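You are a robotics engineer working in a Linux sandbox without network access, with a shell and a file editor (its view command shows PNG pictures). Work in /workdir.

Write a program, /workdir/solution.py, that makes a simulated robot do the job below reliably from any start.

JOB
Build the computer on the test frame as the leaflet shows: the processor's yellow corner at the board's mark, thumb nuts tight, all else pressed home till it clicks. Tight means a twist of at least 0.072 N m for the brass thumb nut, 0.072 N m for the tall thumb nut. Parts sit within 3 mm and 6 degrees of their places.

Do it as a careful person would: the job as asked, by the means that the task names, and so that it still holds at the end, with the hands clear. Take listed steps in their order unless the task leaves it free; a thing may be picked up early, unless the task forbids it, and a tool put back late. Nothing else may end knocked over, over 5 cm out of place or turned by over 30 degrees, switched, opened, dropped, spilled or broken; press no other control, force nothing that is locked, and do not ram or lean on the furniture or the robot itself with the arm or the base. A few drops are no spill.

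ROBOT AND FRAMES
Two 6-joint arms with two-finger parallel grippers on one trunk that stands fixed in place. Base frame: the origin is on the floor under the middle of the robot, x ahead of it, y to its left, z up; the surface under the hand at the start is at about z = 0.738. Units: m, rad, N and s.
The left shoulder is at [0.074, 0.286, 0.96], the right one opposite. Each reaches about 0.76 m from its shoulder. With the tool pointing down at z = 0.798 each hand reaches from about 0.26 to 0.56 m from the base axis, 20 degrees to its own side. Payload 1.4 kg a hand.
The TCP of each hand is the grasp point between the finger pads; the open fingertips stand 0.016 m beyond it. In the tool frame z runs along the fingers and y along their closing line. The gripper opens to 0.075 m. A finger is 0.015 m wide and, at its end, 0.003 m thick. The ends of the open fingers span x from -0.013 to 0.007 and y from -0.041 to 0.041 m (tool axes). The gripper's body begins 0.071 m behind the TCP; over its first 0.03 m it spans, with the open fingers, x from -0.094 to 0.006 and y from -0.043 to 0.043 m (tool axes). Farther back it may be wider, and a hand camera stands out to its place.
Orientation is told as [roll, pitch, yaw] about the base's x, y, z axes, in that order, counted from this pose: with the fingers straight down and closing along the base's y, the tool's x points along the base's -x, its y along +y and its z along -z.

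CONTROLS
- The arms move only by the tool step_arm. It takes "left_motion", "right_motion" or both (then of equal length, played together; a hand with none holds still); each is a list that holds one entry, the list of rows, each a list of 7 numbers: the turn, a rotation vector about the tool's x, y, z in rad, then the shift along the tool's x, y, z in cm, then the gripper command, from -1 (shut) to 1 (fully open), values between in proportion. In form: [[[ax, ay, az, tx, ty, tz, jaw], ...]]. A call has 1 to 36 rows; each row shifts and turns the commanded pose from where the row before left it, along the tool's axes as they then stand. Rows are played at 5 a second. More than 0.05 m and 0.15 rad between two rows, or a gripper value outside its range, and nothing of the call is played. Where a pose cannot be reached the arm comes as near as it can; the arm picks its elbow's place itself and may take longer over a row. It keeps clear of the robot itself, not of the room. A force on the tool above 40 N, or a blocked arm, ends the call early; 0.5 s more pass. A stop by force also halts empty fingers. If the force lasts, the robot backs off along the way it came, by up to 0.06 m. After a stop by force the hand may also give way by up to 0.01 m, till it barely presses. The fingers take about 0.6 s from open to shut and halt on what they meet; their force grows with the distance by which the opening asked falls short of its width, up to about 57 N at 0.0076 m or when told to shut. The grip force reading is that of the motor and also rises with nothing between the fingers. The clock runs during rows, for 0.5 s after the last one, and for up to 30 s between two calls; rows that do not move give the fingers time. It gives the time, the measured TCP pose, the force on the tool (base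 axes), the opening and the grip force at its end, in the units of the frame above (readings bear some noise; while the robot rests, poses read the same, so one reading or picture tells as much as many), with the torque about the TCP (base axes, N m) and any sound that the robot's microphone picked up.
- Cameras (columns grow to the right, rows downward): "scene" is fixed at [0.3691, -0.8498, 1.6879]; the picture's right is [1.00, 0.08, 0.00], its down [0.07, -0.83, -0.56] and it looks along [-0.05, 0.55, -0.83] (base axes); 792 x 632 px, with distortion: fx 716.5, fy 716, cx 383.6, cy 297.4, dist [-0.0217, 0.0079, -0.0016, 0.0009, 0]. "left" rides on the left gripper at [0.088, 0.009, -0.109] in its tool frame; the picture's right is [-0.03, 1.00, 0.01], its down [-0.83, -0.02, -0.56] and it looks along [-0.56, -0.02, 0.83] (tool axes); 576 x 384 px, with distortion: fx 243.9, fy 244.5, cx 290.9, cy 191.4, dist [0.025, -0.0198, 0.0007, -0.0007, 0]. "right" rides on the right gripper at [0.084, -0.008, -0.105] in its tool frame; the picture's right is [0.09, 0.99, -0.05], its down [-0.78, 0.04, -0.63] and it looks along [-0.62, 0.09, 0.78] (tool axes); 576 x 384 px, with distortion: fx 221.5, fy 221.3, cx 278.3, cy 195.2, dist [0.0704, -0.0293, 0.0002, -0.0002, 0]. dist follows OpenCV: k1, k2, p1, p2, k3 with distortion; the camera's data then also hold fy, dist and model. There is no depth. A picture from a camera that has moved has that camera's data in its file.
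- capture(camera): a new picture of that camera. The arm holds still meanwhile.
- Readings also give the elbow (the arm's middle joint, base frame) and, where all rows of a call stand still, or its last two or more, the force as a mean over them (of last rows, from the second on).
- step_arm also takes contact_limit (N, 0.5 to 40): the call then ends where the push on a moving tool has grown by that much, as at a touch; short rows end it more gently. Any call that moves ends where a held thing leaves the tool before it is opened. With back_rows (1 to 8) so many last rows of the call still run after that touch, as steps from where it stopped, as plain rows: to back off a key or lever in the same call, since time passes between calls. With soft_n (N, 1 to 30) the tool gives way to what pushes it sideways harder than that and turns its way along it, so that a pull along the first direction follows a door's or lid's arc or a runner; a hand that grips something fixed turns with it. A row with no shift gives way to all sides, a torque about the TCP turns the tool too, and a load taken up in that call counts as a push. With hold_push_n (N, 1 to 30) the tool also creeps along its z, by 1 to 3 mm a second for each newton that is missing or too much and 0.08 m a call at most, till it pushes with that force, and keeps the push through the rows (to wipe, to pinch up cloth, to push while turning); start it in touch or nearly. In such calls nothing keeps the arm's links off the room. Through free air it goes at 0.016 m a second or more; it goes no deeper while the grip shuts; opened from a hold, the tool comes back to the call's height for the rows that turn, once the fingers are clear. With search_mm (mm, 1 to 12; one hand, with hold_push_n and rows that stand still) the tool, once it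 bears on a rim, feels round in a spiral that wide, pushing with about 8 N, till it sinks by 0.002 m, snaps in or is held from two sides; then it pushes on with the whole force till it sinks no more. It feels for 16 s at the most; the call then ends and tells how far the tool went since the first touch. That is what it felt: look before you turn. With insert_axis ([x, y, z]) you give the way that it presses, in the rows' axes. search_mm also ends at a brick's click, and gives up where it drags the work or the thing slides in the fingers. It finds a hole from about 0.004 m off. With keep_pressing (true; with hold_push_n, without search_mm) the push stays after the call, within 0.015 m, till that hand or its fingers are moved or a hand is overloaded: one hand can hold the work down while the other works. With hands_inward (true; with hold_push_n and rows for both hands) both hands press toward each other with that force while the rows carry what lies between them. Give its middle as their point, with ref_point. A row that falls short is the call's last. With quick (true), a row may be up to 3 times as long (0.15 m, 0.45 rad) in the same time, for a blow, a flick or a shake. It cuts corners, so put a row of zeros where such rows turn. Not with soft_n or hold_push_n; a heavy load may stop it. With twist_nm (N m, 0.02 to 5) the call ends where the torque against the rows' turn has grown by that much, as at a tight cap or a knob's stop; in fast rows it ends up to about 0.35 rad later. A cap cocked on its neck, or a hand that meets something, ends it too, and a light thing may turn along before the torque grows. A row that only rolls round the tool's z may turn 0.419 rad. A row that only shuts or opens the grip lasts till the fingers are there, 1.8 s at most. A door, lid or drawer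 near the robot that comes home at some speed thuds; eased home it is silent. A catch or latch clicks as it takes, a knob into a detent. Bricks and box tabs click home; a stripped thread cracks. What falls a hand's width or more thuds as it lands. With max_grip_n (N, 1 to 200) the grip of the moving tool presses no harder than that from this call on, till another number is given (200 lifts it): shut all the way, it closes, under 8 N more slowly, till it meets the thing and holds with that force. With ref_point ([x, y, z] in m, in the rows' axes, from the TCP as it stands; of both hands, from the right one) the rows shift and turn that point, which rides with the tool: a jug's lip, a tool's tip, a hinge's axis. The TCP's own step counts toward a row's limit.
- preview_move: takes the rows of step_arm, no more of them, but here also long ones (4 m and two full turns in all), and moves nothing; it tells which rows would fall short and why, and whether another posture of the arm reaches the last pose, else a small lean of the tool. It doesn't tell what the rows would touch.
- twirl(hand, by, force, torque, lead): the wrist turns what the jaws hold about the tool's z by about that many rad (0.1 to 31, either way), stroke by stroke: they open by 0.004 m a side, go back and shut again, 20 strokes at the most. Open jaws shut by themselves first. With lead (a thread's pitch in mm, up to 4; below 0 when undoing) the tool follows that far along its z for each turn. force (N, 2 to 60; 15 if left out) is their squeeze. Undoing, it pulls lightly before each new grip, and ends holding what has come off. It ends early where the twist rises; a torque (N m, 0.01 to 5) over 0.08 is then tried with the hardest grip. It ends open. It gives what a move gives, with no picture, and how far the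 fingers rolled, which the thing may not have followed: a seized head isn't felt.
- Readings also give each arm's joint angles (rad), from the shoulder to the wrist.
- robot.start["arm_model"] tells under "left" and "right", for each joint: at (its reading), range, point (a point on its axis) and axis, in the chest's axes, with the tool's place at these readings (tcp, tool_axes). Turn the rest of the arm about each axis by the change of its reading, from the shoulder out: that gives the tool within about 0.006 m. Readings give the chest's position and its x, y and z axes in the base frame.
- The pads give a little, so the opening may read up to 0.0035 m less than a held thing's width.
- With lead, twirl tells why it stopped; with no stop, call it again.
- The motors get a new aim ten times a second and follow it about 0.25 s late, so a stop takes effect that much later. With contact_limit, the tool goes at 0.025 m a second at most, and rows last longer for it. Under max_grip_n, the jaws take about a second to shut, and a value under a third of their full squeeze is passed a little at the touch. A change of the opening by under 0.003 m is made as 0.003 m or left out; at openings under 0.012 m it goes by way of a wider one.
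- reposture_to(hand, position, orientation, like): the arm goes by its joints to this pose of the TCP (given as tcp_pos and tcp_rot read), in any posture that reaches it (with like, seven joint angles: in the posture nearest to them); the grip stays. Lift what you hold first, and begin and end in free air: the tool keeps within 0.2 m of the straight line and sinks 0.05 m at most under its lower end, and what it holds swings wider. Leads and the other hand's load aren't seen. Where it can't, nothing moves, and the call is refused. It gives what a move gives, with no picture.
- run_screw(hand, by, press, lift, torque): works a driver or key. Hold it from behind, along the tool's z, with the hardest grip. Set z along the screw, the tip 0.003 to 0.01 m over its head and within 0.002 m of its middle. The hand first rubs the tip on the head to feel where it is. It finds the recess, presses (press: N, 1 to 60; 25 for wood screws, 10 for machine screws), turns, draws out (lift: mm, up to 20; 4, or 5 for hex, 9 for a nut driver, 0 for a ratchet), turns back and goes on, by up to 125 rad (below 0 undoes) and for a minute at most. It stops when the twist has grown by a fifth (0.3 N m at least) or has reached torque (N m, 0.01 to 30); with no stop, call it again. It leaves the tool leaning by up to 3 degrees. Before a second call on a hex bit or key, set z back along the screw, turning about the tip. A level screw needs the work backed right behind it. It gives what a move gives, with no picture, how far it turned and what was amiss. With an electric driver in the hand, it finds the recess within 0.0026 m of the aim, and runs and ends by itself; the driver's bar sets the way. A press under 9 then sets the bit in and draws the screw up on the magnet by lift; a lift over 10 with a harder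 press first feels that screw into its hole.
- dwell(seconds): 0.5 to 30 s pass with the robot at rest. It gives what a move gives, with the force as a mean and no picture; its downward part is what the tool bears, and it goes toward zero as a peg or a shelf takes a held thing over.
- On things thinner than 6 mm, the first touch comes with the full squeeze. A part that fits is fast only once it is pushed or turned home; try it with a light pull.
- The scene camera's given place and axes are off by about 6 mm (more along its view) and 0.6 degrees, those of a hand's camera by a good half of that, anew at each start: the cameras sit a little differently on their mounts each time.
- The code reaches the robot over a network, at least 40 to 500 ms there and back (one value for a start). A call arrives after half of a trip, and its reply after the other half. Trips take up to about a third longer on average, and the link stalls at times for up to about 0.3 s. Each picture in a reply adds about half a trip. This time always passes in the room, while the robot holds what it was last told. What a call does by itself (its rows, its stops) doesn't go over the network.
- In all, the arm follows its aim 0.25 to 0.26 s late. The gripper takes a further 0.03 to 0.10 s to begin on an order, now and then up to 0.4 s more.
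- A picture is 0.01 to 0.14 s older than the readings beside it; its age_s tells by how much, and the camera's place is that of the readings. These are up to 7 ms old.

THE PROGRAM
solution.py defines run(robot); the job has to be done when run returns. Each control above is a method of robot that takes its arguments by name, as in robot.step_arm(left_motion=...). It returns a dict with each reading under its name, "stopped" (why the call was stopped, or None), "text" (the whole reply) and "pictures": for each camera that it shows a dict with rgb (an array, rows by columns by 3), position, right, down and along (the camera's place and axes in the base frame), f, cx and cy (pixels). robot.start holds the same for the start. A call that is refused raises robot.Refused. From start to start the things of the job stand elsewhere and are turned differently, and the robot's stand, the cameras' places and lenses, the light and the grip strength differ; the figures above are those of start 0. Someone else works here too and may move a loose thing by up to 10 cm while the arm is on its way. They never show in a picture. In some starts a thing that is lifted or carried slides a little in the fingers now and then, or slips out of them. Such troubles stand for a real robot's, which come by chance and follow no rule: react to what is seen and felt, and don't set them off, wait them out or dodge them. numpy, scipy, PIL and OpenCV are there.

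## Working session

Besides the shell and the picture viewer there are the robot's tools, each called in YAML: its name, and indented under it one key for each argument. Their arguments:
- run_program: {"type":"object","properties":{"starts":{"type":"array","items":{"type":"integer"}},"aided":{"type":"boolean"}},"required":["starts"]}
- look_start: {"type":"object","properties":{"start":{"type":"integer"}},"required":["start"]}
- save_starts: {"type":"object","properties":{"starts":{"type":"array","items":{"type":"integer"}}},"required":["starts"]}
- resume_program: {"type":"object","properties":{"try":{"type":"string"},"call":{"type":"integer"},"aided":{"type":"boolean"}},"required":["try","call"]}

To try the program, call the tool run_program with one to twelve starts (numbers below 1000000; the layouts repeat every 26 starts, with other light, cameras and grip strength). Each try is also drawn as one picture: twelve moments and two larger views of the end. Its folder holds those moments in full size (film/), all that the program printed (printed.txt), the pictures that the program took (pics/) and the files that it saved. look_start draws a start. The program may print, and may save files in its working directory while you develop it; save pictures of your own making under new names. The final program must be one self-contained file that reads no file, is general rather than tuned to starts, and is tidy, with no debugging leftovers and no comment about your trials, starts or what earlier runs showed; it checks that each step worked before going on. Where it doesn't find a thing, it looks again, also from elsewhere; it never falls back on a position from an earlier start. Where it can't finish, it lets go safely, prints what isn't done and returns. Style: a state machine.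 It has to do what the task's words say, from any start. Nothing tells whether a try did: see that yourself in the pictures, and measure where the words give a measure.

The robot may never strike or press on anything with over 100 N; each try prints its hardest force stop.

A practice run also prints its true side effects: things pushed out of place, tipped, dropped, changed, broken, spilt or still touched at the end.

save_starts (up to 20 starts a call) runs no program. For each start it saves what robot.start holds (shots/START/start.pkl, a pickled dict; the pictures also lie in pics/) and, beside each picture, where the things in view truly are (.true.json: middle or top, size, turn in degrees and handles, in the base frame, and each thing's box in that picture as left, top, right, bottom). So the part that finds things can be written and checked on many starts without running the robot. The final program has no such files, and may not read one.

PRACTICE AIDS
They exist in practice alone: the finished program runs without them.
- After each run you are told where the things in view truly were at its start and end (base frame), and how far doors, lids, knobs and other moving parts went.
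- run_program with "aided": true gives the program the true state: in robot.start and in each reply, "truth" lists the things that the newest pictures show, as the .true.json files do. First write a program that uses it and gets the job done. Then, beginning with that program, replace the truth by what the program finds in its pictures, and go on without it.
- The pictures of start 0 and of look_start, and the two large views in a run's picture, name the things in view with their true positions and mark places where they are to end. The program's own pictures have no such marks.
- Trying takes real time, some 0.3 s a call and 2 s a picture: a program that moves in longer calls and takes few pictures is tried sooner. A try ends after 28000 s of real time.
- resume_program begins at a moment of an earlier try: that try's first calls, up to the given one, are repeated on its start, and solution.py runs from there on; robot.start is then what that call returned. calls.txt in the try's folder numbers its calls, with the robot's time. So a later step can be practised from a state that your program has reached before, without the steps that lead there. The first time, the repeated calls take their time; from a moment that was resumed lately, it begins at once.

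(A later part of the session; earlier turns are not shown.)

run_program:
  starts: [570,571,572,573,574,575,576,577,578,579,580,581]

```text
start 570: the program ran to its end; ended at 3805 s after 2189 calls; force stops 0; side effects: none; picture: runs/077_start570/film.png
truly, at the start (base frame, m): test frame middle [0.51, 0.221, 0.761], turned -101.0 degrees; mainboard middle [0.637, 0.489, 0.759], turned -148.0 degrees; processor middle [0.374, -0.007, 0.757], turned -95.0 degrees; heat sink middle [0.637, -0.291, 0.761], turned 128.0 degrees; brass thumb nut middle [0.568, 0.342, 0.75], turned -77.0 degrees; brass thumb nut middle [0.302, -0.278, 0.75], turned 124.0 degrees; brass thumb nut middle [0.469, 0.426, 0.75], turned 45.0 degrees; brass thumb nut middle [0.472, 0.511, 0.75], turned -40.0 degrees; storage module middle [0.374, -0.155, 0.751], turned 157.0 degrees; tall thumb nut middle [0.305, 0.035, 0.75], turned -31.0 degrees; tall thumb nut middle [0.436, 0.494, 0.75], turned 160.0 degrees; cooling fan middle [0.319, -0.11, 0.751], turned 60.0 degrees; fan guard middle [0.441, -0.218, 0.749], turned -96.0 degrees; memory module middle [0.549, -0.098, 0.763], turned 88.0 degrees; memory module middle [0.579, -0.099, 0.763], turned 88.0 degrees; network card middle [0.45, 0.064, 0.749], turned -106.0 degrees
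truly, at the end (base frame, m): test frame middle [0.508, 0.222, 0.761], turned -101.0 degrees; mainboard middle [0.508, 0.222, 0.783], turned -101.0 degrees; heat sink middle [0.52, 0.224, 0.793], turned 78.0 degrees; brass thumb nut middle [0.423, 0.165, 0.779], turned 92.0 degrees; brass thumb nut middle [0.565, 0.137, 0.779], turned 51.0 degrees; brass thumb nut middle [0.451, 0.307, 0.779], turned -46.0 degrees; brass thumb nut middle [0.573, 0.282, 0.779], turned -35.0 degrees; storage module middle [0.51, 0.157, 0.777], turned -101.0 degrees; tall thumb nut middle [0.512, 0.183, 0.799], turned -3.0 degrees; tall thumb nut middle [0.528, 0.265, 0.799], turned 98.0 degrees; cooling fan middle [0.52, 0.224, 0.811], turned 168.0 degrees; fan guard middle [0.52, 0.224, 0.818], turned -12.0 degrees; memory module middle [0.475, 0.228, 0.786], turned -101.0 degrees; memory module middle [0.453, 0.232, 0.786], turned -101.0 degrees; network card middle [0.523, 0.288, 0.792], turned -101.0 degrees; yellow boot stick middle [0.437, 0.235, 0.793], turned -102.0 degrees
take: the left arm was stopped: stopped in row 6 (left hand): the held thing left the tool; the commanded pose is now the measured one
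insert: the left arm was stopped: out of reach
recover: the left arm was stopped: out of reach
insert: the left arm was stopped: stopped in row 10 (left hand): the held thing left the tool; the commanded pose is now the measured one
take: the boot stick is not where it was
hand_over: the jaws stopped at 19.0 mm on the boot stick
All parts are fitted.

start 571: the program ran to its end; ended at 3743 s after 2307 calls; force stops 0; side effects: none; picture: runs/077_start571/film.png
truly, at the start (base frame, m): test frame middle [0.565, 0.275, 0.766], turned 7.0 degrees; mainboard middle [0.584, 0.509, 0.764], turned 129.0 degrees; processor middle [0.343, -0.004, 0.762], turned -68.0 degrees; heat sink middle [0.603, -0.278, 0.766], turned -25.0 degrees; brass thumb nut middle [0.393, 0.379, 0.755], turned 166.0 degrees; brass thumb nut middle [0.431, 0.399, 0.755], turned -93.0 degrees; brass thumb nut middle [0.505, -0.109, 0.755], turned 107.0 degrees; brass thumb nut middle [0.404, 0.571, 0.755], turned -44.0 degrees; storage module middle [0.358, 0.278, 0.756], turned -21.0 degrees; tall thumb nut middle [0.363, -0.112, 0.755], turned 103.0 degrees; tall thumb nut middle [0.437, 0.504, 0.755], turned 42.0 degrees; cooling fan middle [0.757, -0.165, 0.756], turned 25.0 degrees; fan guard middle [0.439, -0.188, 0.753], turned -81.0 degrees; memory module middle [0.501, -0.002, 0.768], turned 103.0 degrees; memory module middle [0.555, 0.014, 0.768], turned -76.0 degrees; network card middle [0.644, 0.093, 0.753], turned 111.0 degrees
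truly, at the end (base frame, m): test frame middle [0.56, 0.271, 0.766], turned 3.0 degrees; mainboard middle [0.56, 0.271, 0.788], turned 3.0 degrees; heat sink middle [0.554, 0.282, 0.798], turned 3.0 degrees; brass thumb nut middle [0.49, 0.194, 0.784], turned 3.0 degrees; brass thumb nut middle [0.483, 0.321, 0.784], turned -83.0 degrees; brass thumb nut middle [0.637, 0.201, 0.784], turned 14.0 degrees; brass thumb nut middle [0.63, 0.349, 0.784], turned -73.0 degrees; storage module middle [0.623, 0.29, 0.782], turned 3.0 degrees; tall thumb nut middle [0.597, 0.285, 0.805], turned -84.0 degrees; tall thumb nut middle [0.512, 0.28, 0.805], turned -42.0 degrees; cooling fan middle [0.554, 0.282, 0.817], turned -178.0 degrees; fan guard middle [0.554, 0.282, 0.824], turned 2.0 degrees; memory module middle [0.563, 0.215, 0.791], turned 3.0 degrees; memory module middle [0.562, 0.238, 0.791], turned 3.0 degrees; network card middle [0.491, 0.27, 0.798], turned 3.0 degrees; yellow boot stick middle [0.564, 0.198, 0.798], turned -178.0 degrees
tighten: the left arm was stopped: stopped in row 16 (left hand): the held thing left the tool; the commanded pose is now the measured one
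take: the right arm was stopped: stopped in row 6 (right hand): the held thing left the tool; the commanded pose is now the measured one
take: the left arm was stopped: stopped in row 2 (left hand): the held thing left the tool; the commanded pose is now the measured one
take: the jaws stopped at 0.0 mm on the memory module
take: the memory module is not where it was
take: the jaws stopped at 0.0 mm on the boot stick
hand_over: the jaws stopped at 12.2 mm on the boot stick
hand_over: the jaws stopped at 0.0 mm on the boot stick
hand_over: the jaws stopped at 13.3 mm on the boot stick
hand_over: the jaws stopped at 18.4 mm on the boot stick
hand_over: the left hand does not see the boot stick
All parts are fitted.

start 572: the program ran to its end; ended at 2313 s after 1495 calls; force stops 0; side effects: none; picture: runs/077_start572/film.png
truly, at the start (base frame, m): test frame middle [0.433, -0.068, 0.756], turned 169.0 degrees; mainboard middle [0.434, 0.176, 0.753], turned -168.0 degrees; processor middle [0.358, -0.302, 0.751], turned -99.0 degrees; heat sink middle [0.452, -0.297, 0.755], turned -5.0 degrees; brass thumb nut middle [0.326, 0.064, 0.744], turned 63.0 degrees; brass thumb nut middle [0.294, -0.306, 0.744], turned 75.0 degrees; brass thumb nut middle [0.389, 0.335, 0.744], turned -174.0 degrees; brass thumb nut middle [0.474, 0.305, 0.744], turned 100.0 degrees; storage module middle [0.282, -0.41, 0.745], turned -71.0 degrees; tall thumb nut middle [0.32, 0.138, 0.744], turned -120.0 degrees; tall thumb nut middle [0.282, -0.499, 0.744], turned -125.0 degrees; cooling fan middle [0.382, -0.452, 0.745], turned -2.0 degrees; fan guard middle [0.316, -0.597, 0.743], turned -63.0 degrees; memory module middle [0.593, -0.36, 0.757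], turned 90.0 degrees; memory module middle [0.624, -0.36, 0.757], turned 90.0 degrees; network card middle [0.466, -0.438, 0.743], turned -18.0 degrees
truly, at the end (base frame, m): test frame middle [0.43, -0.069, 0.756], turned 169.0 degrees; mainboard middle [0.429, -0.07, 0.778], turned 169.0 degrees; heat sink middle [0.431, -0.082, 0.788], turned -11.0 degrees; brass thumb nut middle [0.372, 0.017, 0.774], turned -176.0 degrees; brass thumb nut middle [0.343, -0.127, 0.774], turned 168.0 degrees; brass thumb nut middle [0.516, -0.011, 0.774], turned 177.0 degrees; brass thumb nut middle [0.492, -0.135, 0.774], turned -97.0 degrees; storage module middle [0.363, -0.072, 0.771], turned -11.0 degrees; tall thumb nut middle [0.39, -0.073, 0.794], turned 80.0 degrees; tall thumb nut middle [0.474, -0.09, 0.794], turned -110.0 degrees; cooling fan middle [0.431, -0.082, 0.806], turned 79.0 degrees; fan guard middle [0.431, -0.082, 0.814], turned 79.0 degrees; memory module middle [0.436, -0.036, 0.781], turned 169.0 degrees; memory module middle [0.44, -0.014, 0.781], turned 169.0 degrees; network card middle [0.497, -0.085, 0.787], turned 169.0 degrees; yellow boot stick middle [0.443, 0.003, 0.788], turned -11.0 degrees
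All parts are fitted.

start 573: the program ran to its end; ended at 3491 s after 2067 calls; force stops 0; side effects: none; picture: runs/077_start573/film.png
truly, at the start (base frame, m): test frame middle [0.504, 0.085, 0.763], turned -34.0 degrees; mainboard middle [0.606, 0.316, 0.76], turned -6.0 degrees; processor middle [0.381, -0.108, 0.758], turned -103.0 degrees; heat sink middle [0.46, -0.146, 0.762], turned -130.0 degrees; brass thumb nut middle [0.425, 0.3, 0.751], turned -93.0 degrees; brass thumb nut middle [0.479, -0.238, 0.751], turned -34.0 degrees; brass thumb nut middle [0.383, 0.327, 0.751], turned -49.0 degrees; brass thumb nut middle [0.459, 0.424, 0.751], turned -127.0 degrees; storage module middle [0.338, -0.246, 0.752], turned 56.0 degrees; tall thumb nut middle [0.345, -0.19, 0.751], turned -116.0 degrees; tall thumb nut middle [0.466, 0.331, 0.751], turned 175.0 degrees; cooling fan middle [0.415, -0.383, 0.752], turned -30.0 degrees; fan guard middle [0.614, -0.306, 0.75], turned -39.0 degrees; memory module middle [0.626, -0.129, 0.764], turned 71.0 degrees; memory module middle [0.655, -0.139, 0.764], turned 71.0 degrees; network card middle [0.726, -0.249, 0.75], turned -7.0 degrees
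truly, at the end (base frame, m): test frame middle [0.495, 0.096, 0.763], turned -40.0 degrees; mainboard middle [0.495, 0.096, 0.784], turned -40.0 degrees; heat sink middle [0.497, 0.107, 0.794], turned -40.0 degrees; brass thumb nut middle [0.392, 0.087, 0.78], turned -56.0 degrees; brass thumb nut middle [0.504, -0.007, 0.78], turned 20.0 degrees; brass thumb nut middle [0.472, 0.183, 0.78], turned 177.0 degrees; brass thumb nut middle [0.598, 0.106, 0.78], turned 168.0 degrees; storage module middle [0.553, 0.066, 0.778], turned 140.0 degrees; tall thumb nut middle [0.531, 0.08, 0.801], turned -67.0 degrees; tall thumb nut middle [0.466, 0.134, 0.801], turned 84.0 degrees; cooling fan middle [0.497, 0.107, 0.813], turned 50.0 degrees; fan guard middle [0.497, 0.107, 0.82], turned 50.0 degrees; memory module middle [0.473, 0.07, 0.788], turned -40.0 degrees; memory module middle [0.459, 0.052, 0.788], turned -40.0 degrees; network card middle [0.444, 0.141, 0.794], turned -40.0 degrees; yellow boot stick middle [0.448, 0.04, 0.794], turned 140.0 degrees
take: the brass thumb nut lies otherwise than was thought
insert: the brass thumb nut does not go into its seat
take: the storage module lies otherwise than was thought
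All parts are fitted.

start 574: the program ran to its end; ended at 3649 s after 1885 calls; force stops 0; side effects: none; picture: runs/077_start574/film.png
truly, at the start (base frame, m): test frame middle [0.52, 0.021, 0.766], turned -130.0 degrees; mainboard middle [0.762, 0.15, 0.763], turned -146.0 degrees; processor middle [0.325, -0.021, 0.761], turned 23.0 degrees; heat sink middle [0.364, -0.109, 0.766], turned -158.0 degrees; brass thumb nut middle [0.262, -0.037, 0.754], turned 102.0 degrees; brass thumb nut middle [0.61, 0.3, 0.754], turned 90.0 degrees; brass thumb nut middle [0.682, 0.411, 0.754], turned -108.0 degrees; brass thumb nut middle [0.217, -0.08, 0.754], turned -12.0 degrees; storage module middle [0.259, -0.256, 0.755], turned -172.0 degrees; tall thumb nut middle [0.575, 0.229, 0.754], turned 173.0 degrees; tall thumb nut middle [0.657, 0.285, 0.754], turned 46.0 degrees; cooling fan middle [0.26, -0.434, 0.755], turned 12.0 degrees; fan guard middle [0.319, -0.189, 0.753], turned -26.0 degrees; memory module middle [0.46, -0.205, 0.768], turned -142.0 degrees; memory module middle [0.48, -0.232, 0.768], turned 38.0 degrees; network card middle [0.409, -0.372, 0.753], turned -143.0 degrees
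truly, at the end (base frame, m): test frame middle [0.526, 0.016, 0.766], turned -129.0 degrees; mainboard middle [0.525, 0.015, 0.789], turned -129.0 degrees; heat sink middle [0.537, 0.013, 0.8], turned -129.0 degrees; brass thumb nut middle [0.417, 0.005, 0.785], turned -156.0 degrees; brass thumb nut middle [0.515, 0.124, 0.785], turned 102.0 degrees; brass thumb nut middle [0.617, 0.04, 0.785], turned 133.0 degrees; brass thumb nut middle [0.536, -0.093, 0.785], turned -146.0 degrees; storage module middle [0.494, -0.046, 0.783], turned 51.0 degrees; tall thumb nut middle [0.565, 0.046, 0.806], turned 38.0 degrees; tall thumb nut middle [0.509, -0.023, 0.806], turned -180.0 degrees; cooling fan middle [0.537, 0.013, 0.819], turned 140.0 degrees; fan guard middle [0.537, 0.013, 0.827], turned -40.0 degrees; memory module middle [0.498, 0.038, 0.792], turned -129.0 degrees; memory module middle [0.479, 0.053, 0.792], turned -130.0 degrees; network card middle [0.573, 0.07, 0.799], turned -129.0 degrees; yellow boot stick middle [0.466, 0.065, 0.8], turned -129.0 degrees
take: the brass thumb nut is not where it was
recover: no clear way for the right hand
insert: the right arm was stopped: stopped in row 3 (right hand): the held thing left the tool; the commanded pose is now the measured one
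All parts are fitted.

start 575: the program ran to its end; ended at 2971 s after 1841 calls; force stops 0; side effects: tc memory0 on the floor; picture: runs/077_start575/film.png
truly, at the start (base frame, m): test frame middle [0.502, 0.044, 0.754], turned 158.0 degrees; mainboard middle [0.642, 0.385, 0.752], turned -113.0 degrees; processor middle [0.353, -0.167, 0.749], turned 110.0 degrees; heat sink middle [0.764, -0.36, 0.754], turned -78.0 degrees; brass thumb nut middle [0.358, 0.151, 0.743], turned 48.0 degrees; brass thumb nut middle [0.32, 0.167, 0.743], turned 1.0 degrees; brass thumb nut middle [0.459, 0.271, 0.743], turned 85.0 degrees; brass thumb nut middle [0.45, 0.342, 0.743], turned 13.0 degrees; storage module middle [0.435, -0.187, 0.744], turned 176.0 degrees; tall thumb nut middle [0.554, -0.312, 0.743], turned -165.0 degrees; tall thumb nut middle [0.366, -0.342, 0.743], turned 61.0 degrees; cooling fan middle [0.511, -0.391, 0.744], turned 4.0 degrees; fan guard middle [0.41, -0.462, 0.742], turned 41.0 degrees; memory module middle [0.568, -0.198, 0.756], turned 82.0 degrees; memory module middle [0.6, -0.203, 0.756], turned 82.0 degrees; network card middle [0.358, -0.258, 0.742], turned 119.0 degrees
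truly, at the end (base frame, m): 
take: the left arm was stopped: stopped in row 6 (left hand): the held thing left the tool; the commanded pose is now the measured one
tighten: the left arm was stopped: stopped in row 13 (left hand): the held thing left the tool; the commanded pose is now the measured one
insert: the left arm was stopped: stopped in row 5 (left hand): the held thing left the tool; the commanded pose is now the measured one
tighten: the jaws missed the tall thumb nut
tighten: the jaws missed the tall thumb nut
tighten: the jaws missed the tall thumb nut
tighten: the jaws missed the tall thumb nut
tighten: the jaws missed the tall thumb nut
tighten: the jaws missed the tall thumb nut
tighten: the jaws missed the tall thumb nut
tighten: the jaws missed the tall thumb nut
tighten: the jaws missed the tall thumb nut
tighten: the jaws missed the tall thumb nut
tighten: the jaws missed the tall thumb nut
tighten: the jaws missed the tall thumb nut
tighten: the jaws missed the tall thumb nut
tighten: the jaws missed the tall thumb nut
check: the tall thumb nut does not sit on its seat
insert: something keeps the tall thumb nut far above its seat
insert: the tall thumb nut does not go into its seat
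take: the tall thumb nut is not where it was
Not fitted: tall thumb nut, tall thumb nut, cooling fan, fan guard, memory module, memory module, boot stick, network card

start 576: the program ran to its end; ended at 4405 s after 2057 calls; force stops 0; side effects: none; picture: runs/077_start576/film.png
truly, at the start (base frame, m): test frame middle [0.62, 0.019, 0.768], turned -28.0 degrees; mainboard middle [0.63, 0.268, 0.765], turned 14.0 degrees; processor middle [0.4, -0.057, 0.764], turned -122.0 degrees; heat sink middle [0.471, -0.167, 0.767], turned -157.0 degrees; brass thumb nut middle [0.35, -0.194, 0.756], turned 157.0 degrees; brass thumb nut middle [0.433, 0.188, 0.756], turned 75.0 degrees; brass thumb nut middle [0.473, 0.279, 0.756], turned 162.0 degrees; brass thumb nut middle [0.37, -0.128, 0.756], turned 46.0 degrees; storage module middle [0.374, -0.333, 0.757], turned 101.0 degrees; tall thumb nut middle [0.475, 0.4, 0.756], turned 83.0 degrees; tall thumb nut middle [0.473, 0.226, 0.756], turned -83.0 degrees; cooling fan middle [0.571, -0.473, 0.757], turned 16.0 degrees; fan guard middle [0.633, -0.356, 0.755], turned 81.0 degrees; memory module middle [0.601, -0.226, 0.769], turned 78.0 degrees; memory module middle [0.631, -0.232, 0.769], turned -102.0 degrees; network card middle [0.45, -0.294, 0.755], turned -55.0 degrees
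truly, at the end (base frame, m): test frame middle [0.62, 0.026, 0.768], turned -27.0 degrees; mainboard middle [0.62, 0.027, 0.79], turned -27.0 degrees; processor middle [0.621, 0.039, 0.781], turned -27.0 degrees; heat sink middle [0.621, 0.039, 0.8], turned 153.0 degrees; brass thumb nut middle [0.653, -0.075, 0.786], turned -134.0 degrees; brass thumb nut middle [0.577, 0.108, 0.786], turned 33.0 degrees; brass thumb nut middle [0.721, 0.059, 0.786], turned 39.0 degrees; brass thumb nut middle [0.519, -0.007, 0.786], turned 126.0 degrees; storage module middle [0.685, 0.011, 0.784], turned 153.0 degrees; tall thumb nut middle [0.659, 0.019, 0.807], turned -21.0 degrees; tall thumb nut middle [0.582, 0.059, 0.806], turned 32.0 degrees; cooling fan middle [0.621, 0.039, 0.819], turned -28.0 degrees; fan guard middle [0.621, 0.039, 0.826], turned 62.0 degrees; memory module middle [0.604, -0.004, 0.793], turned -27.0 degrees; memory module middle [0.594, -0.025, 0.793], turned -27.0 degrees; network card middle [0.558, 0.06, 0.799], turned -27.0 degrees
insert: the left arm was stopped: stopped in row 4 (left hand): the held thing left the tool; the commanded pose is now the measured one
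take: the boot stick is not where it was
All parts are fitted.

start 577: the program ran to its end; ended at 2596 s after 1618 calls; force stops 0; side effects: none; picture: runs/077_start577/film.png
truly, at the start (base frame, m): test frame middle [0.476, -0.232, 0.749], turned -119.0 degrees; mainboard middle [0.616, -0.018, 0.747], turned -137.0 degrees; processor middle [0.231, -0.306, 0.745], turned -134.0 degrees; heat sink middle [0.332, -0.639, 0.749], turned 153.0 degrees; brass thumb nut middle [0.19, -0.366, 0.738], turned 71.0 degrees; brass thumb nut middle [0.448, 0.066, 0.738], turned 2.0 degrees; brass thumb nut middle [0.452, 0.132, 0.738], turned -129.0 degrees; brass thumb nut middle [0.619, 0.129, 0.738], turned 99.0 degrees; tall thumb nut middle [0.274, -0.477, 0.738], turned 110.0 degrees; tall thumb nut middle [0.394, 0.037, 0.738], turned -141.0 degrees; cooling fan middle [0.324, -0.155, 0.739], turned 18.0 degrees; fan guard middle [0.296, -0.411, 0.737], turned 156.0 degrees; memory module middle [0.397, -0.446, 0.751], turned 65.0 degrees; memory module middle [0.425, -0.459, 0.751], turned 65.0 degrees; network card middle [0.523, -0.517, 0.736], turned -57.0 degrees; yellow boot stick middle [0.348, -0.456, 0.756], turned -108.0 degrees
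truly, at the end (base frame, m): test frame middle [0.475, -0.231, 0.749], turned -119.0 degrees; mainboard middle [0.475, -0.231, 0.771], turned -120.0 degrees; heat sink middle [0.487, -0.234, 0.781], turned -120.0 degrees; brass thumb nut middle [0.375, -0.259, 0.767], turned 31.0 degrees; brass thumb nut middle [0.447, -0.131, 0.767], turned -97.0 degrees; brass thumb nut middle [0.503, -0.332, 0.767], turned 13.0 degrees; brass thumb nut middle [0.557, -0.193, 0.767], turned -137.0 degrees; storage module middle [0.456, -0.295, 0.765], turned -120.0 degrees; tall thumb nut middle [0.466, -0.27, 0.787], turned -104.0 degrees; tall thumb nut middle [0.508, -0.196, 0.787], turned -154.0 degrees; cooling fan middle [0.487, -0.234, 0.8], turned 61.0 degrees; fan guard middle [0.487, -0.234, 0.807], turned 150.0 degrees; memory module middle [0.445, -0.215, 0.774], turned -120.0 degrees; memory module middle [0.426, -0.203, 0.774], turned -120.0 degrees; network card middle [0.511, -0.173, 0.78], turned -120.0 degrees; yellow boot stick middle [0.411, -0.195, 0.781], turned 60.0 degrees
take: the right arm was stopped: stopped in row 6 (right hand): the held thing left the tool; the commanded pose is now the measured one
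All parts are fitted.

start 578: the program ran to its end; ended at 3556 s after 1621 calls; force stops 0; side effects: none; picture: runs/077_start578/film.png
truly, at the start (base frame, m): test frame middle [0.456, 0.007, 0.766], turned 38.0 degrees; mainboard middle [0.498, 0.292, 0.764], turned -114.0 degrees; processor middle [0.409, -0.463, 0.761], turned -84.0 degrees; heat sink middle [0.681, -0.316, 0.766], turned -75.0 degrees; brass thumb nut middle [0.338, 0.144, 0.755], turned -166.0 degrees; brass thumb nut middle [0.375, 0.195, 0.755], turned -108.0 degrees; brass thumb nut middle [0.367, 0.291, 0.755], turned 96.0 degrees; brass thumb nut middle [0.215, -0.322, 0.755], turned 112.0 degrees; storage module middle [0.282, -0.407, 0.756], turned 78.0 degrees; tall thumb nut middle [0.252, -0.331, 0.755], turned 63.0 degrees; tall thumb nut middle [0.532, 0.425, 0.755], turned -149.0 degrees; cooling fan middle [0.37, -0.136, 0.756], turned -22.0 degrees; fan guard middle [0.281, -0.183, 0.754], turned -59.0 degrees; memory module middle [0.531, -0.258, 0.768], turned -108.0 degrees; memory module middle [0.561, -0.268, 0.768], turned 72.0 degrees; network card middle [0.418, -0.299, 0.753], turned 33.0 degrees
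truly, at the end (base frame, m): test frame middle [0.463, 0.041, 0.766], turned 18.0 degrees; mainboard middle [0.463, 0.042, 0.788], turned 18.0 degrees; heat sink middle [0.455, 0.05, 0.798], turned 18.0 degrees; brass thumb nut middle [0.377, 0.068, 0.784], turned 132.0 degrees; brass thumb nut middle [0.416, -0.051, 0.784], turned 160.0 degrees; brass thumb nut middle [0.51, 0.134, 0.784], turned 65.0 degrees; brass thumb nut middle [0.556, -0.005, 0.784], turned -142.0 degrees; storage module middle [0.519, 0.076, 0.782], turned -161.0 degrees; tall thumb nut middle [0.415, 0.038, 0.804], turned 44.0 degrees; tall thumb nut middle [0.495, 0.064, 0.804], turned 27.0 degrees; cooling fan middle [0.455, 0.05, 0.817], turned 18.0 degrees; fan guard middle [0.455, 0.05, 0.824], turned -162.0 degrees; memory module middle [0.474, 0.01, 0.791], turned 18.0 degrees; memory module middle [0.481, -0.012, 0.791], turned 18.0 degrees; network card middle [0.397, 0.023, 0.797], turned 18.0 degrees; yellow boot stick middle [0.486, -0.028, 0.798], turned 18.0 degrees
tighten: the mainboard does not show where it was
hand_over: the left hand does not see the network card
hand_over: the left hand does not see the network card
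hand_over: the left hand does not see the network card
hand_over: the left hand does not see the network card
All parts are fitted.

start 579: the program ran to its end; ended at 3773 s after 2366 calls; force stops 0; side effects: none; picture: runs/077_start579/film.png
truly, at the start (base frame, m): test frame middle [0.527, 0.138, 0.767], turned 166.0 degrees; mainboard middle [0.577, 0.402, 0.764], turned -178.0 degrees; processor middle [0.385, 0.021, 0.763], turned -111.0 degrees; heat sink middle [0.503, -0.107, 0.766], turned -85.0 degrees; brass thumb nut middle [0.416, 0.244, 0.756], turned -77.0 degrees; brass thumb nut middle [0.486, 0.286, 0.756], turned 110.0 degrees; brass thumb nut middle [0.35, -0.166, 0.756], turned -20.0 degrees; brass thumb nut middle [0.467, 0.33, 0.756], turned 51.0 degrees; storage module middle [0.398, 0.168, 0.757], turned 176.0 degrees; tall thumb nut middle [0.46, 0.407, 0.755], turned 44.0 degrees; tall thumb nut middle [0.501, -0.347, 0.755], turned -45.0 degrees; cooling fan middle [0.756, -0.242, 0.757], turned 29.0 degrees; fan guard middle [0.365, -0.261, 0.754], turned 36.0 degrees; memory module middle [0.639, -0.164, 0.769], turned 101.0 degrees; memory module middle [0.67, -0.158, 0.769], turned 101.0 degrees; network card middle [0.599, -0.338, 0.754], turned 21.0 degrees
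truly, at the end (base frame, m): test frame middle [0.505, 0.163, 0.767], turned -178.0 degrees; mainboard middle [0.505, 0.163, 0.789], turned -178.0 degrees; heat sink middle [0.51, 0.151, 0.799], turned 2.0 degrees; brass thumb nut middle [0.434, 0.087, 0.785], turned -171.0 degrees; brass thumb nut middle [0.429, 0.234, 0.785], turned 52.0 degrees; brass thumb nut middle [0.58, 0.113, 0.785], turned 144.0 degrees; brass thumb nut middle [0.576, 0.239, 0.785], turned 101.0 degrees; storage module middle [0.441, 0.145, 0.783], turned -178.0 degrees; tall thumb nut middle [0.468, 0.15, 0.805], turned 148.0 degrees; tall thumb nut middle [0.552, 0.153, 0.805], turned 94.0 degrees; cooling fan middle [0.51, 0.151, 0.817], turned 92.0 degrees; fan guard middle [0.51, 0.151, 0.825], turned 92.0 degrees; memory module middle [0.504, 0.196, 0.792], turned -178.0 degrees; memory module middle [0.503, 0.219, 0.792], turned -178.0 degrees; network card middle [0.574, 0.162, 0.798], turned -178.0 degrees; yellow boot stick middle [0.503, 0.236, 0.799], turned 2.0 degrees
tighten: the left arm was stopped: out of reach
tighten: the left arm was stopped: out of reach
tighten: the left arm was stopped: out of reach
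insert: the brass thumb nut does not go into its seat
insert: the left arm was stopped: stopped in row 21 (left hand): the held thing left the tool; the commanded pose is now the measured one
take: the boot stick is not where it was
All parts are fitted.

start 580: the program ran to its end; ended at 3300 s after 1939 calls; force stops 0; side effects: none; picture: runs/077_start580/film.png
truly, at the start (base frame, m): test frame middle [0.537, 0.026, 0.748], turned -96.0 degrees; mainboard middle [0.562, 0.392, 0.745], turned -95.0 degrees; processor middle [0.403, -0.145, 0.743], turned 91.0 degrees; heat sink middle [0.523, -0.147, 0.747], turned -90.0 degrees; brass thumb nut middle [0.532, 0.173, 0.736], turned 34.0 degrees; brass thumb nut middle [0.58, 0.24, 0.736], turned 146.0 degrees; brass thumb nut middle [0.491, 0.238, 0.736], turned 30.0 degrees; brass thumb nut middle [0.389, 0.286, 0.736], turned -24.0 degrees; storage module middle [0.458, -0.234, 0.737], turned -16.0 degrees; tall thumb nut middle [0.561, -0.297, 0.736], turned 52.0 degrees; tall thumb nut middle [0.382, -0.29, 0.736], turned -55.0 degrees; cooling fan middle [0.646, -0.337, 0.737], turned 119.0 degrees; fan guard middle [0.564, -0.422, 0.735], turned 47.0 degrees; memory module middle [0.624, -0.181, 0.75], turned -93.0 degrees; memory module middle [0.656, -0.183, 0.75], turned -93.0 degrees; network card middle [0.438, -0.374, 0.735], turned 48.0 degrees
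truly, at the end (base frame, m): test frame middle [0.515, 0.046, 0.748], turned -115.0 degrees; mainboard middle [0.515, 0.047, 0.771], turned -115.0 degrees; heat sink middle [0.527, 0.047, 0.781], turned -115.0 degrees; brass thumb nut middle [0.478, 0.147, 0.766], turned 151.0 degrees; brass thumb nut middle [0.596, 0.092, 0.766], turned 76.0 degrees; brass thumb nut middle [0.414, 0.01, 0.766], turned 160.0 degrees; brass thumb nut middle [0.552, -0.054, 0.766], turned 126.0 degrees; storage module middle [0.501, -0.019, 0.764], turned -115.0 degrees; tall thumb nut middle [0.546, 0.086, 0.787], turned -29.0 degrees; tall thumb nut middle [0.509, 0.007, 0.787], turned 117.0 degrees; cooling fan middle [0.527, 0.047, 0.8], turned 155.0 degrees; fan guard middle [0.527, 0.047, 0.807], turned 155.0 degrees; memory module middle [0.483, 0.062, 0.774], turned -115.0 degrees; memory module middle [0.462, 0.072, 0.774], turned -115.0 degrees; network card middle [0.547, 0.11, 0.78], turned -115.0 degrees; yellow boot stick middle [0.446, 0.079, 0.781], turned -115.0 degrees
tighten: the left arm was stopped: stopped in row 14 (left hand): the held thing left the tool; the commanded pose is now the measured one
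tighten: the left arm was stopped: stopped in row 17 (left hand): the held thing left the tool; the commanded pose is now the measured one
tighten: the right arm was stopped: stopped in row 20 (right hand): the held thing left the tool; the commanded pose is now the measured one
All parts are fitted.

start 581: the program ran to its end; ended at 3704 s after 2269 calls; force stops 0; side effects: none; picture: runs/077_start581/film.png
truly, at the start (base frame, m): test frame middle [0.56, -0.034, 0.751], turned 162.0 degrees; mainboard middle [0.633, 0.218, 0.749], turned 174.0 degrees; processor middle [0.541, -0.551, 0.746], turned 75.0 degrees; heat sink middle [0.397, -0.347, 0.751], turned -128.0 degrees; brass thumb nut middle [0.319, -0.398, 0.74], turned -92.0 degrees; brass thumb nut middle [0.465, 0.139, 0.74], turned -169.0 degrees; brass thumb nut middle [0.427, 0.203, 0.74], turned 49.0 degrees; brass thumb nut middle [0.479, 0.234, 0.74], turned -111.0 degrees; storage module middle [0.416, -0.464, 0.74], turned -104.0 degrees; tall thumb nut middle [0.335, -0.493, 0.739], turned -171.0 degrees; tall thumb nut middle [0.383, -0.016, 0.739], turned 52.0 degrees; cooling fan middle [0.387, -0.192, 0.74], turned -31.0 degrees; fan guard middle [0.69, -0.408, 0.738], turned 77.0 degrees; memory module middle [0.58, -0.3, 0.753], turned -116.0 degrees; memory module middle [0.609, -0.314, 0.753], turned 64.0 degrees; network card middle [0.338, -0.252, 0.738], turned 154.0 degrees
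truly, at the end (base frame, m): test frame middle [0.561, -0.034, 0.751], turned 162.0 degrees; mainboard middle [0.561, -0.033, 0.774], turned 162.0 degrees; processor middle [0.562, -0.046, 0.765], turned 162.0 degrees; heat sink middle [0.561, -0.046, 0.784], turned 162.0 degrees; brass thumb nut middle [0.465, -0.082, 0.77], turned 48.0 degrees; brass thumb nut middle [0.513, 0.062, 0.77], turned -145.0 degrees; brass thumb nut middle [0.616, -0.109, 0.77], turned 61.0 degrees; storage module middle [0.493, -0.027, 0.767], turned -18.0 degrees; tall thumb nut middle [0.52, -0.032, 0.791], turned -127.0 degrees; cooling fan middle [0.561, -0.046, 0.803], turned -18.0 degrees; fan guard middle [0.561, -0.046, 0.811], turned 162.0 degrees; memory module middle [0.572, 0.0, 0.777], turned 162.0 degrees; memory module middle [0.579, 0.022, 0.777], turned 162.0 degrees; network card middle [0.627, -0.058, 0.783], turned 162.0 degrees; yellow boot stick middle [0.584, 0.039, 0.784], turned -18.0 degrees; chip carrier middle [0.536, -0.554, 0.739], turned -109.0 degrees
tighten: the jaws missed the tall thumb nut
take: the memory module lies otherwise than was thought
take: the memory module lies otherwise than was thought
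take: the memory module lies otherwise than was thought
take: the memory module lies otherwise than was thought
take: the memory module lies otherwise than was thought
take: the memory module lies otherwise than was thought
All parts are fitted.
```

```bash
cd /workdir && cp solution.py /tmp/solution_077.py && cmp solution.py runs/077_start575/solution.py; ls runs/077_start575 runs/077_start575/film; wc -l runs/077_start575/calls.txt; ls runs/077_start575/pics | wc -l; sed -n 1000,1010p runs/077_start575/calls.txt | cut -c1-250
```

```text
runs/077_start575:
calls.txt
film
film.png
pics
printed.txt
solution.py

runs/077_start575/film:
00_0s.png
01_56s.png
02_144s.png
03_282s.png
04_441s.png
05_682s.png
06_1054s.png
07_1301s.png
08_1602s.png
09_1979s.png
10_2437s.png
11_2971s.png
1841 runs/077_start575/calls.txt
900
1000 1703.4 s step_arm
1001 1704.4 s step_arm
1002 1705.3 s step_arm
1003 1707.3 s step_arm
1004 1708.9 s step_arm
1005 1709.0 s capture
1006 1712.5 s step_arm
1007 1712.6 s capture
1008 1714.4 s step_arm
1009 1715.1 s step_arm
1010 1715.9 s step_arm
```

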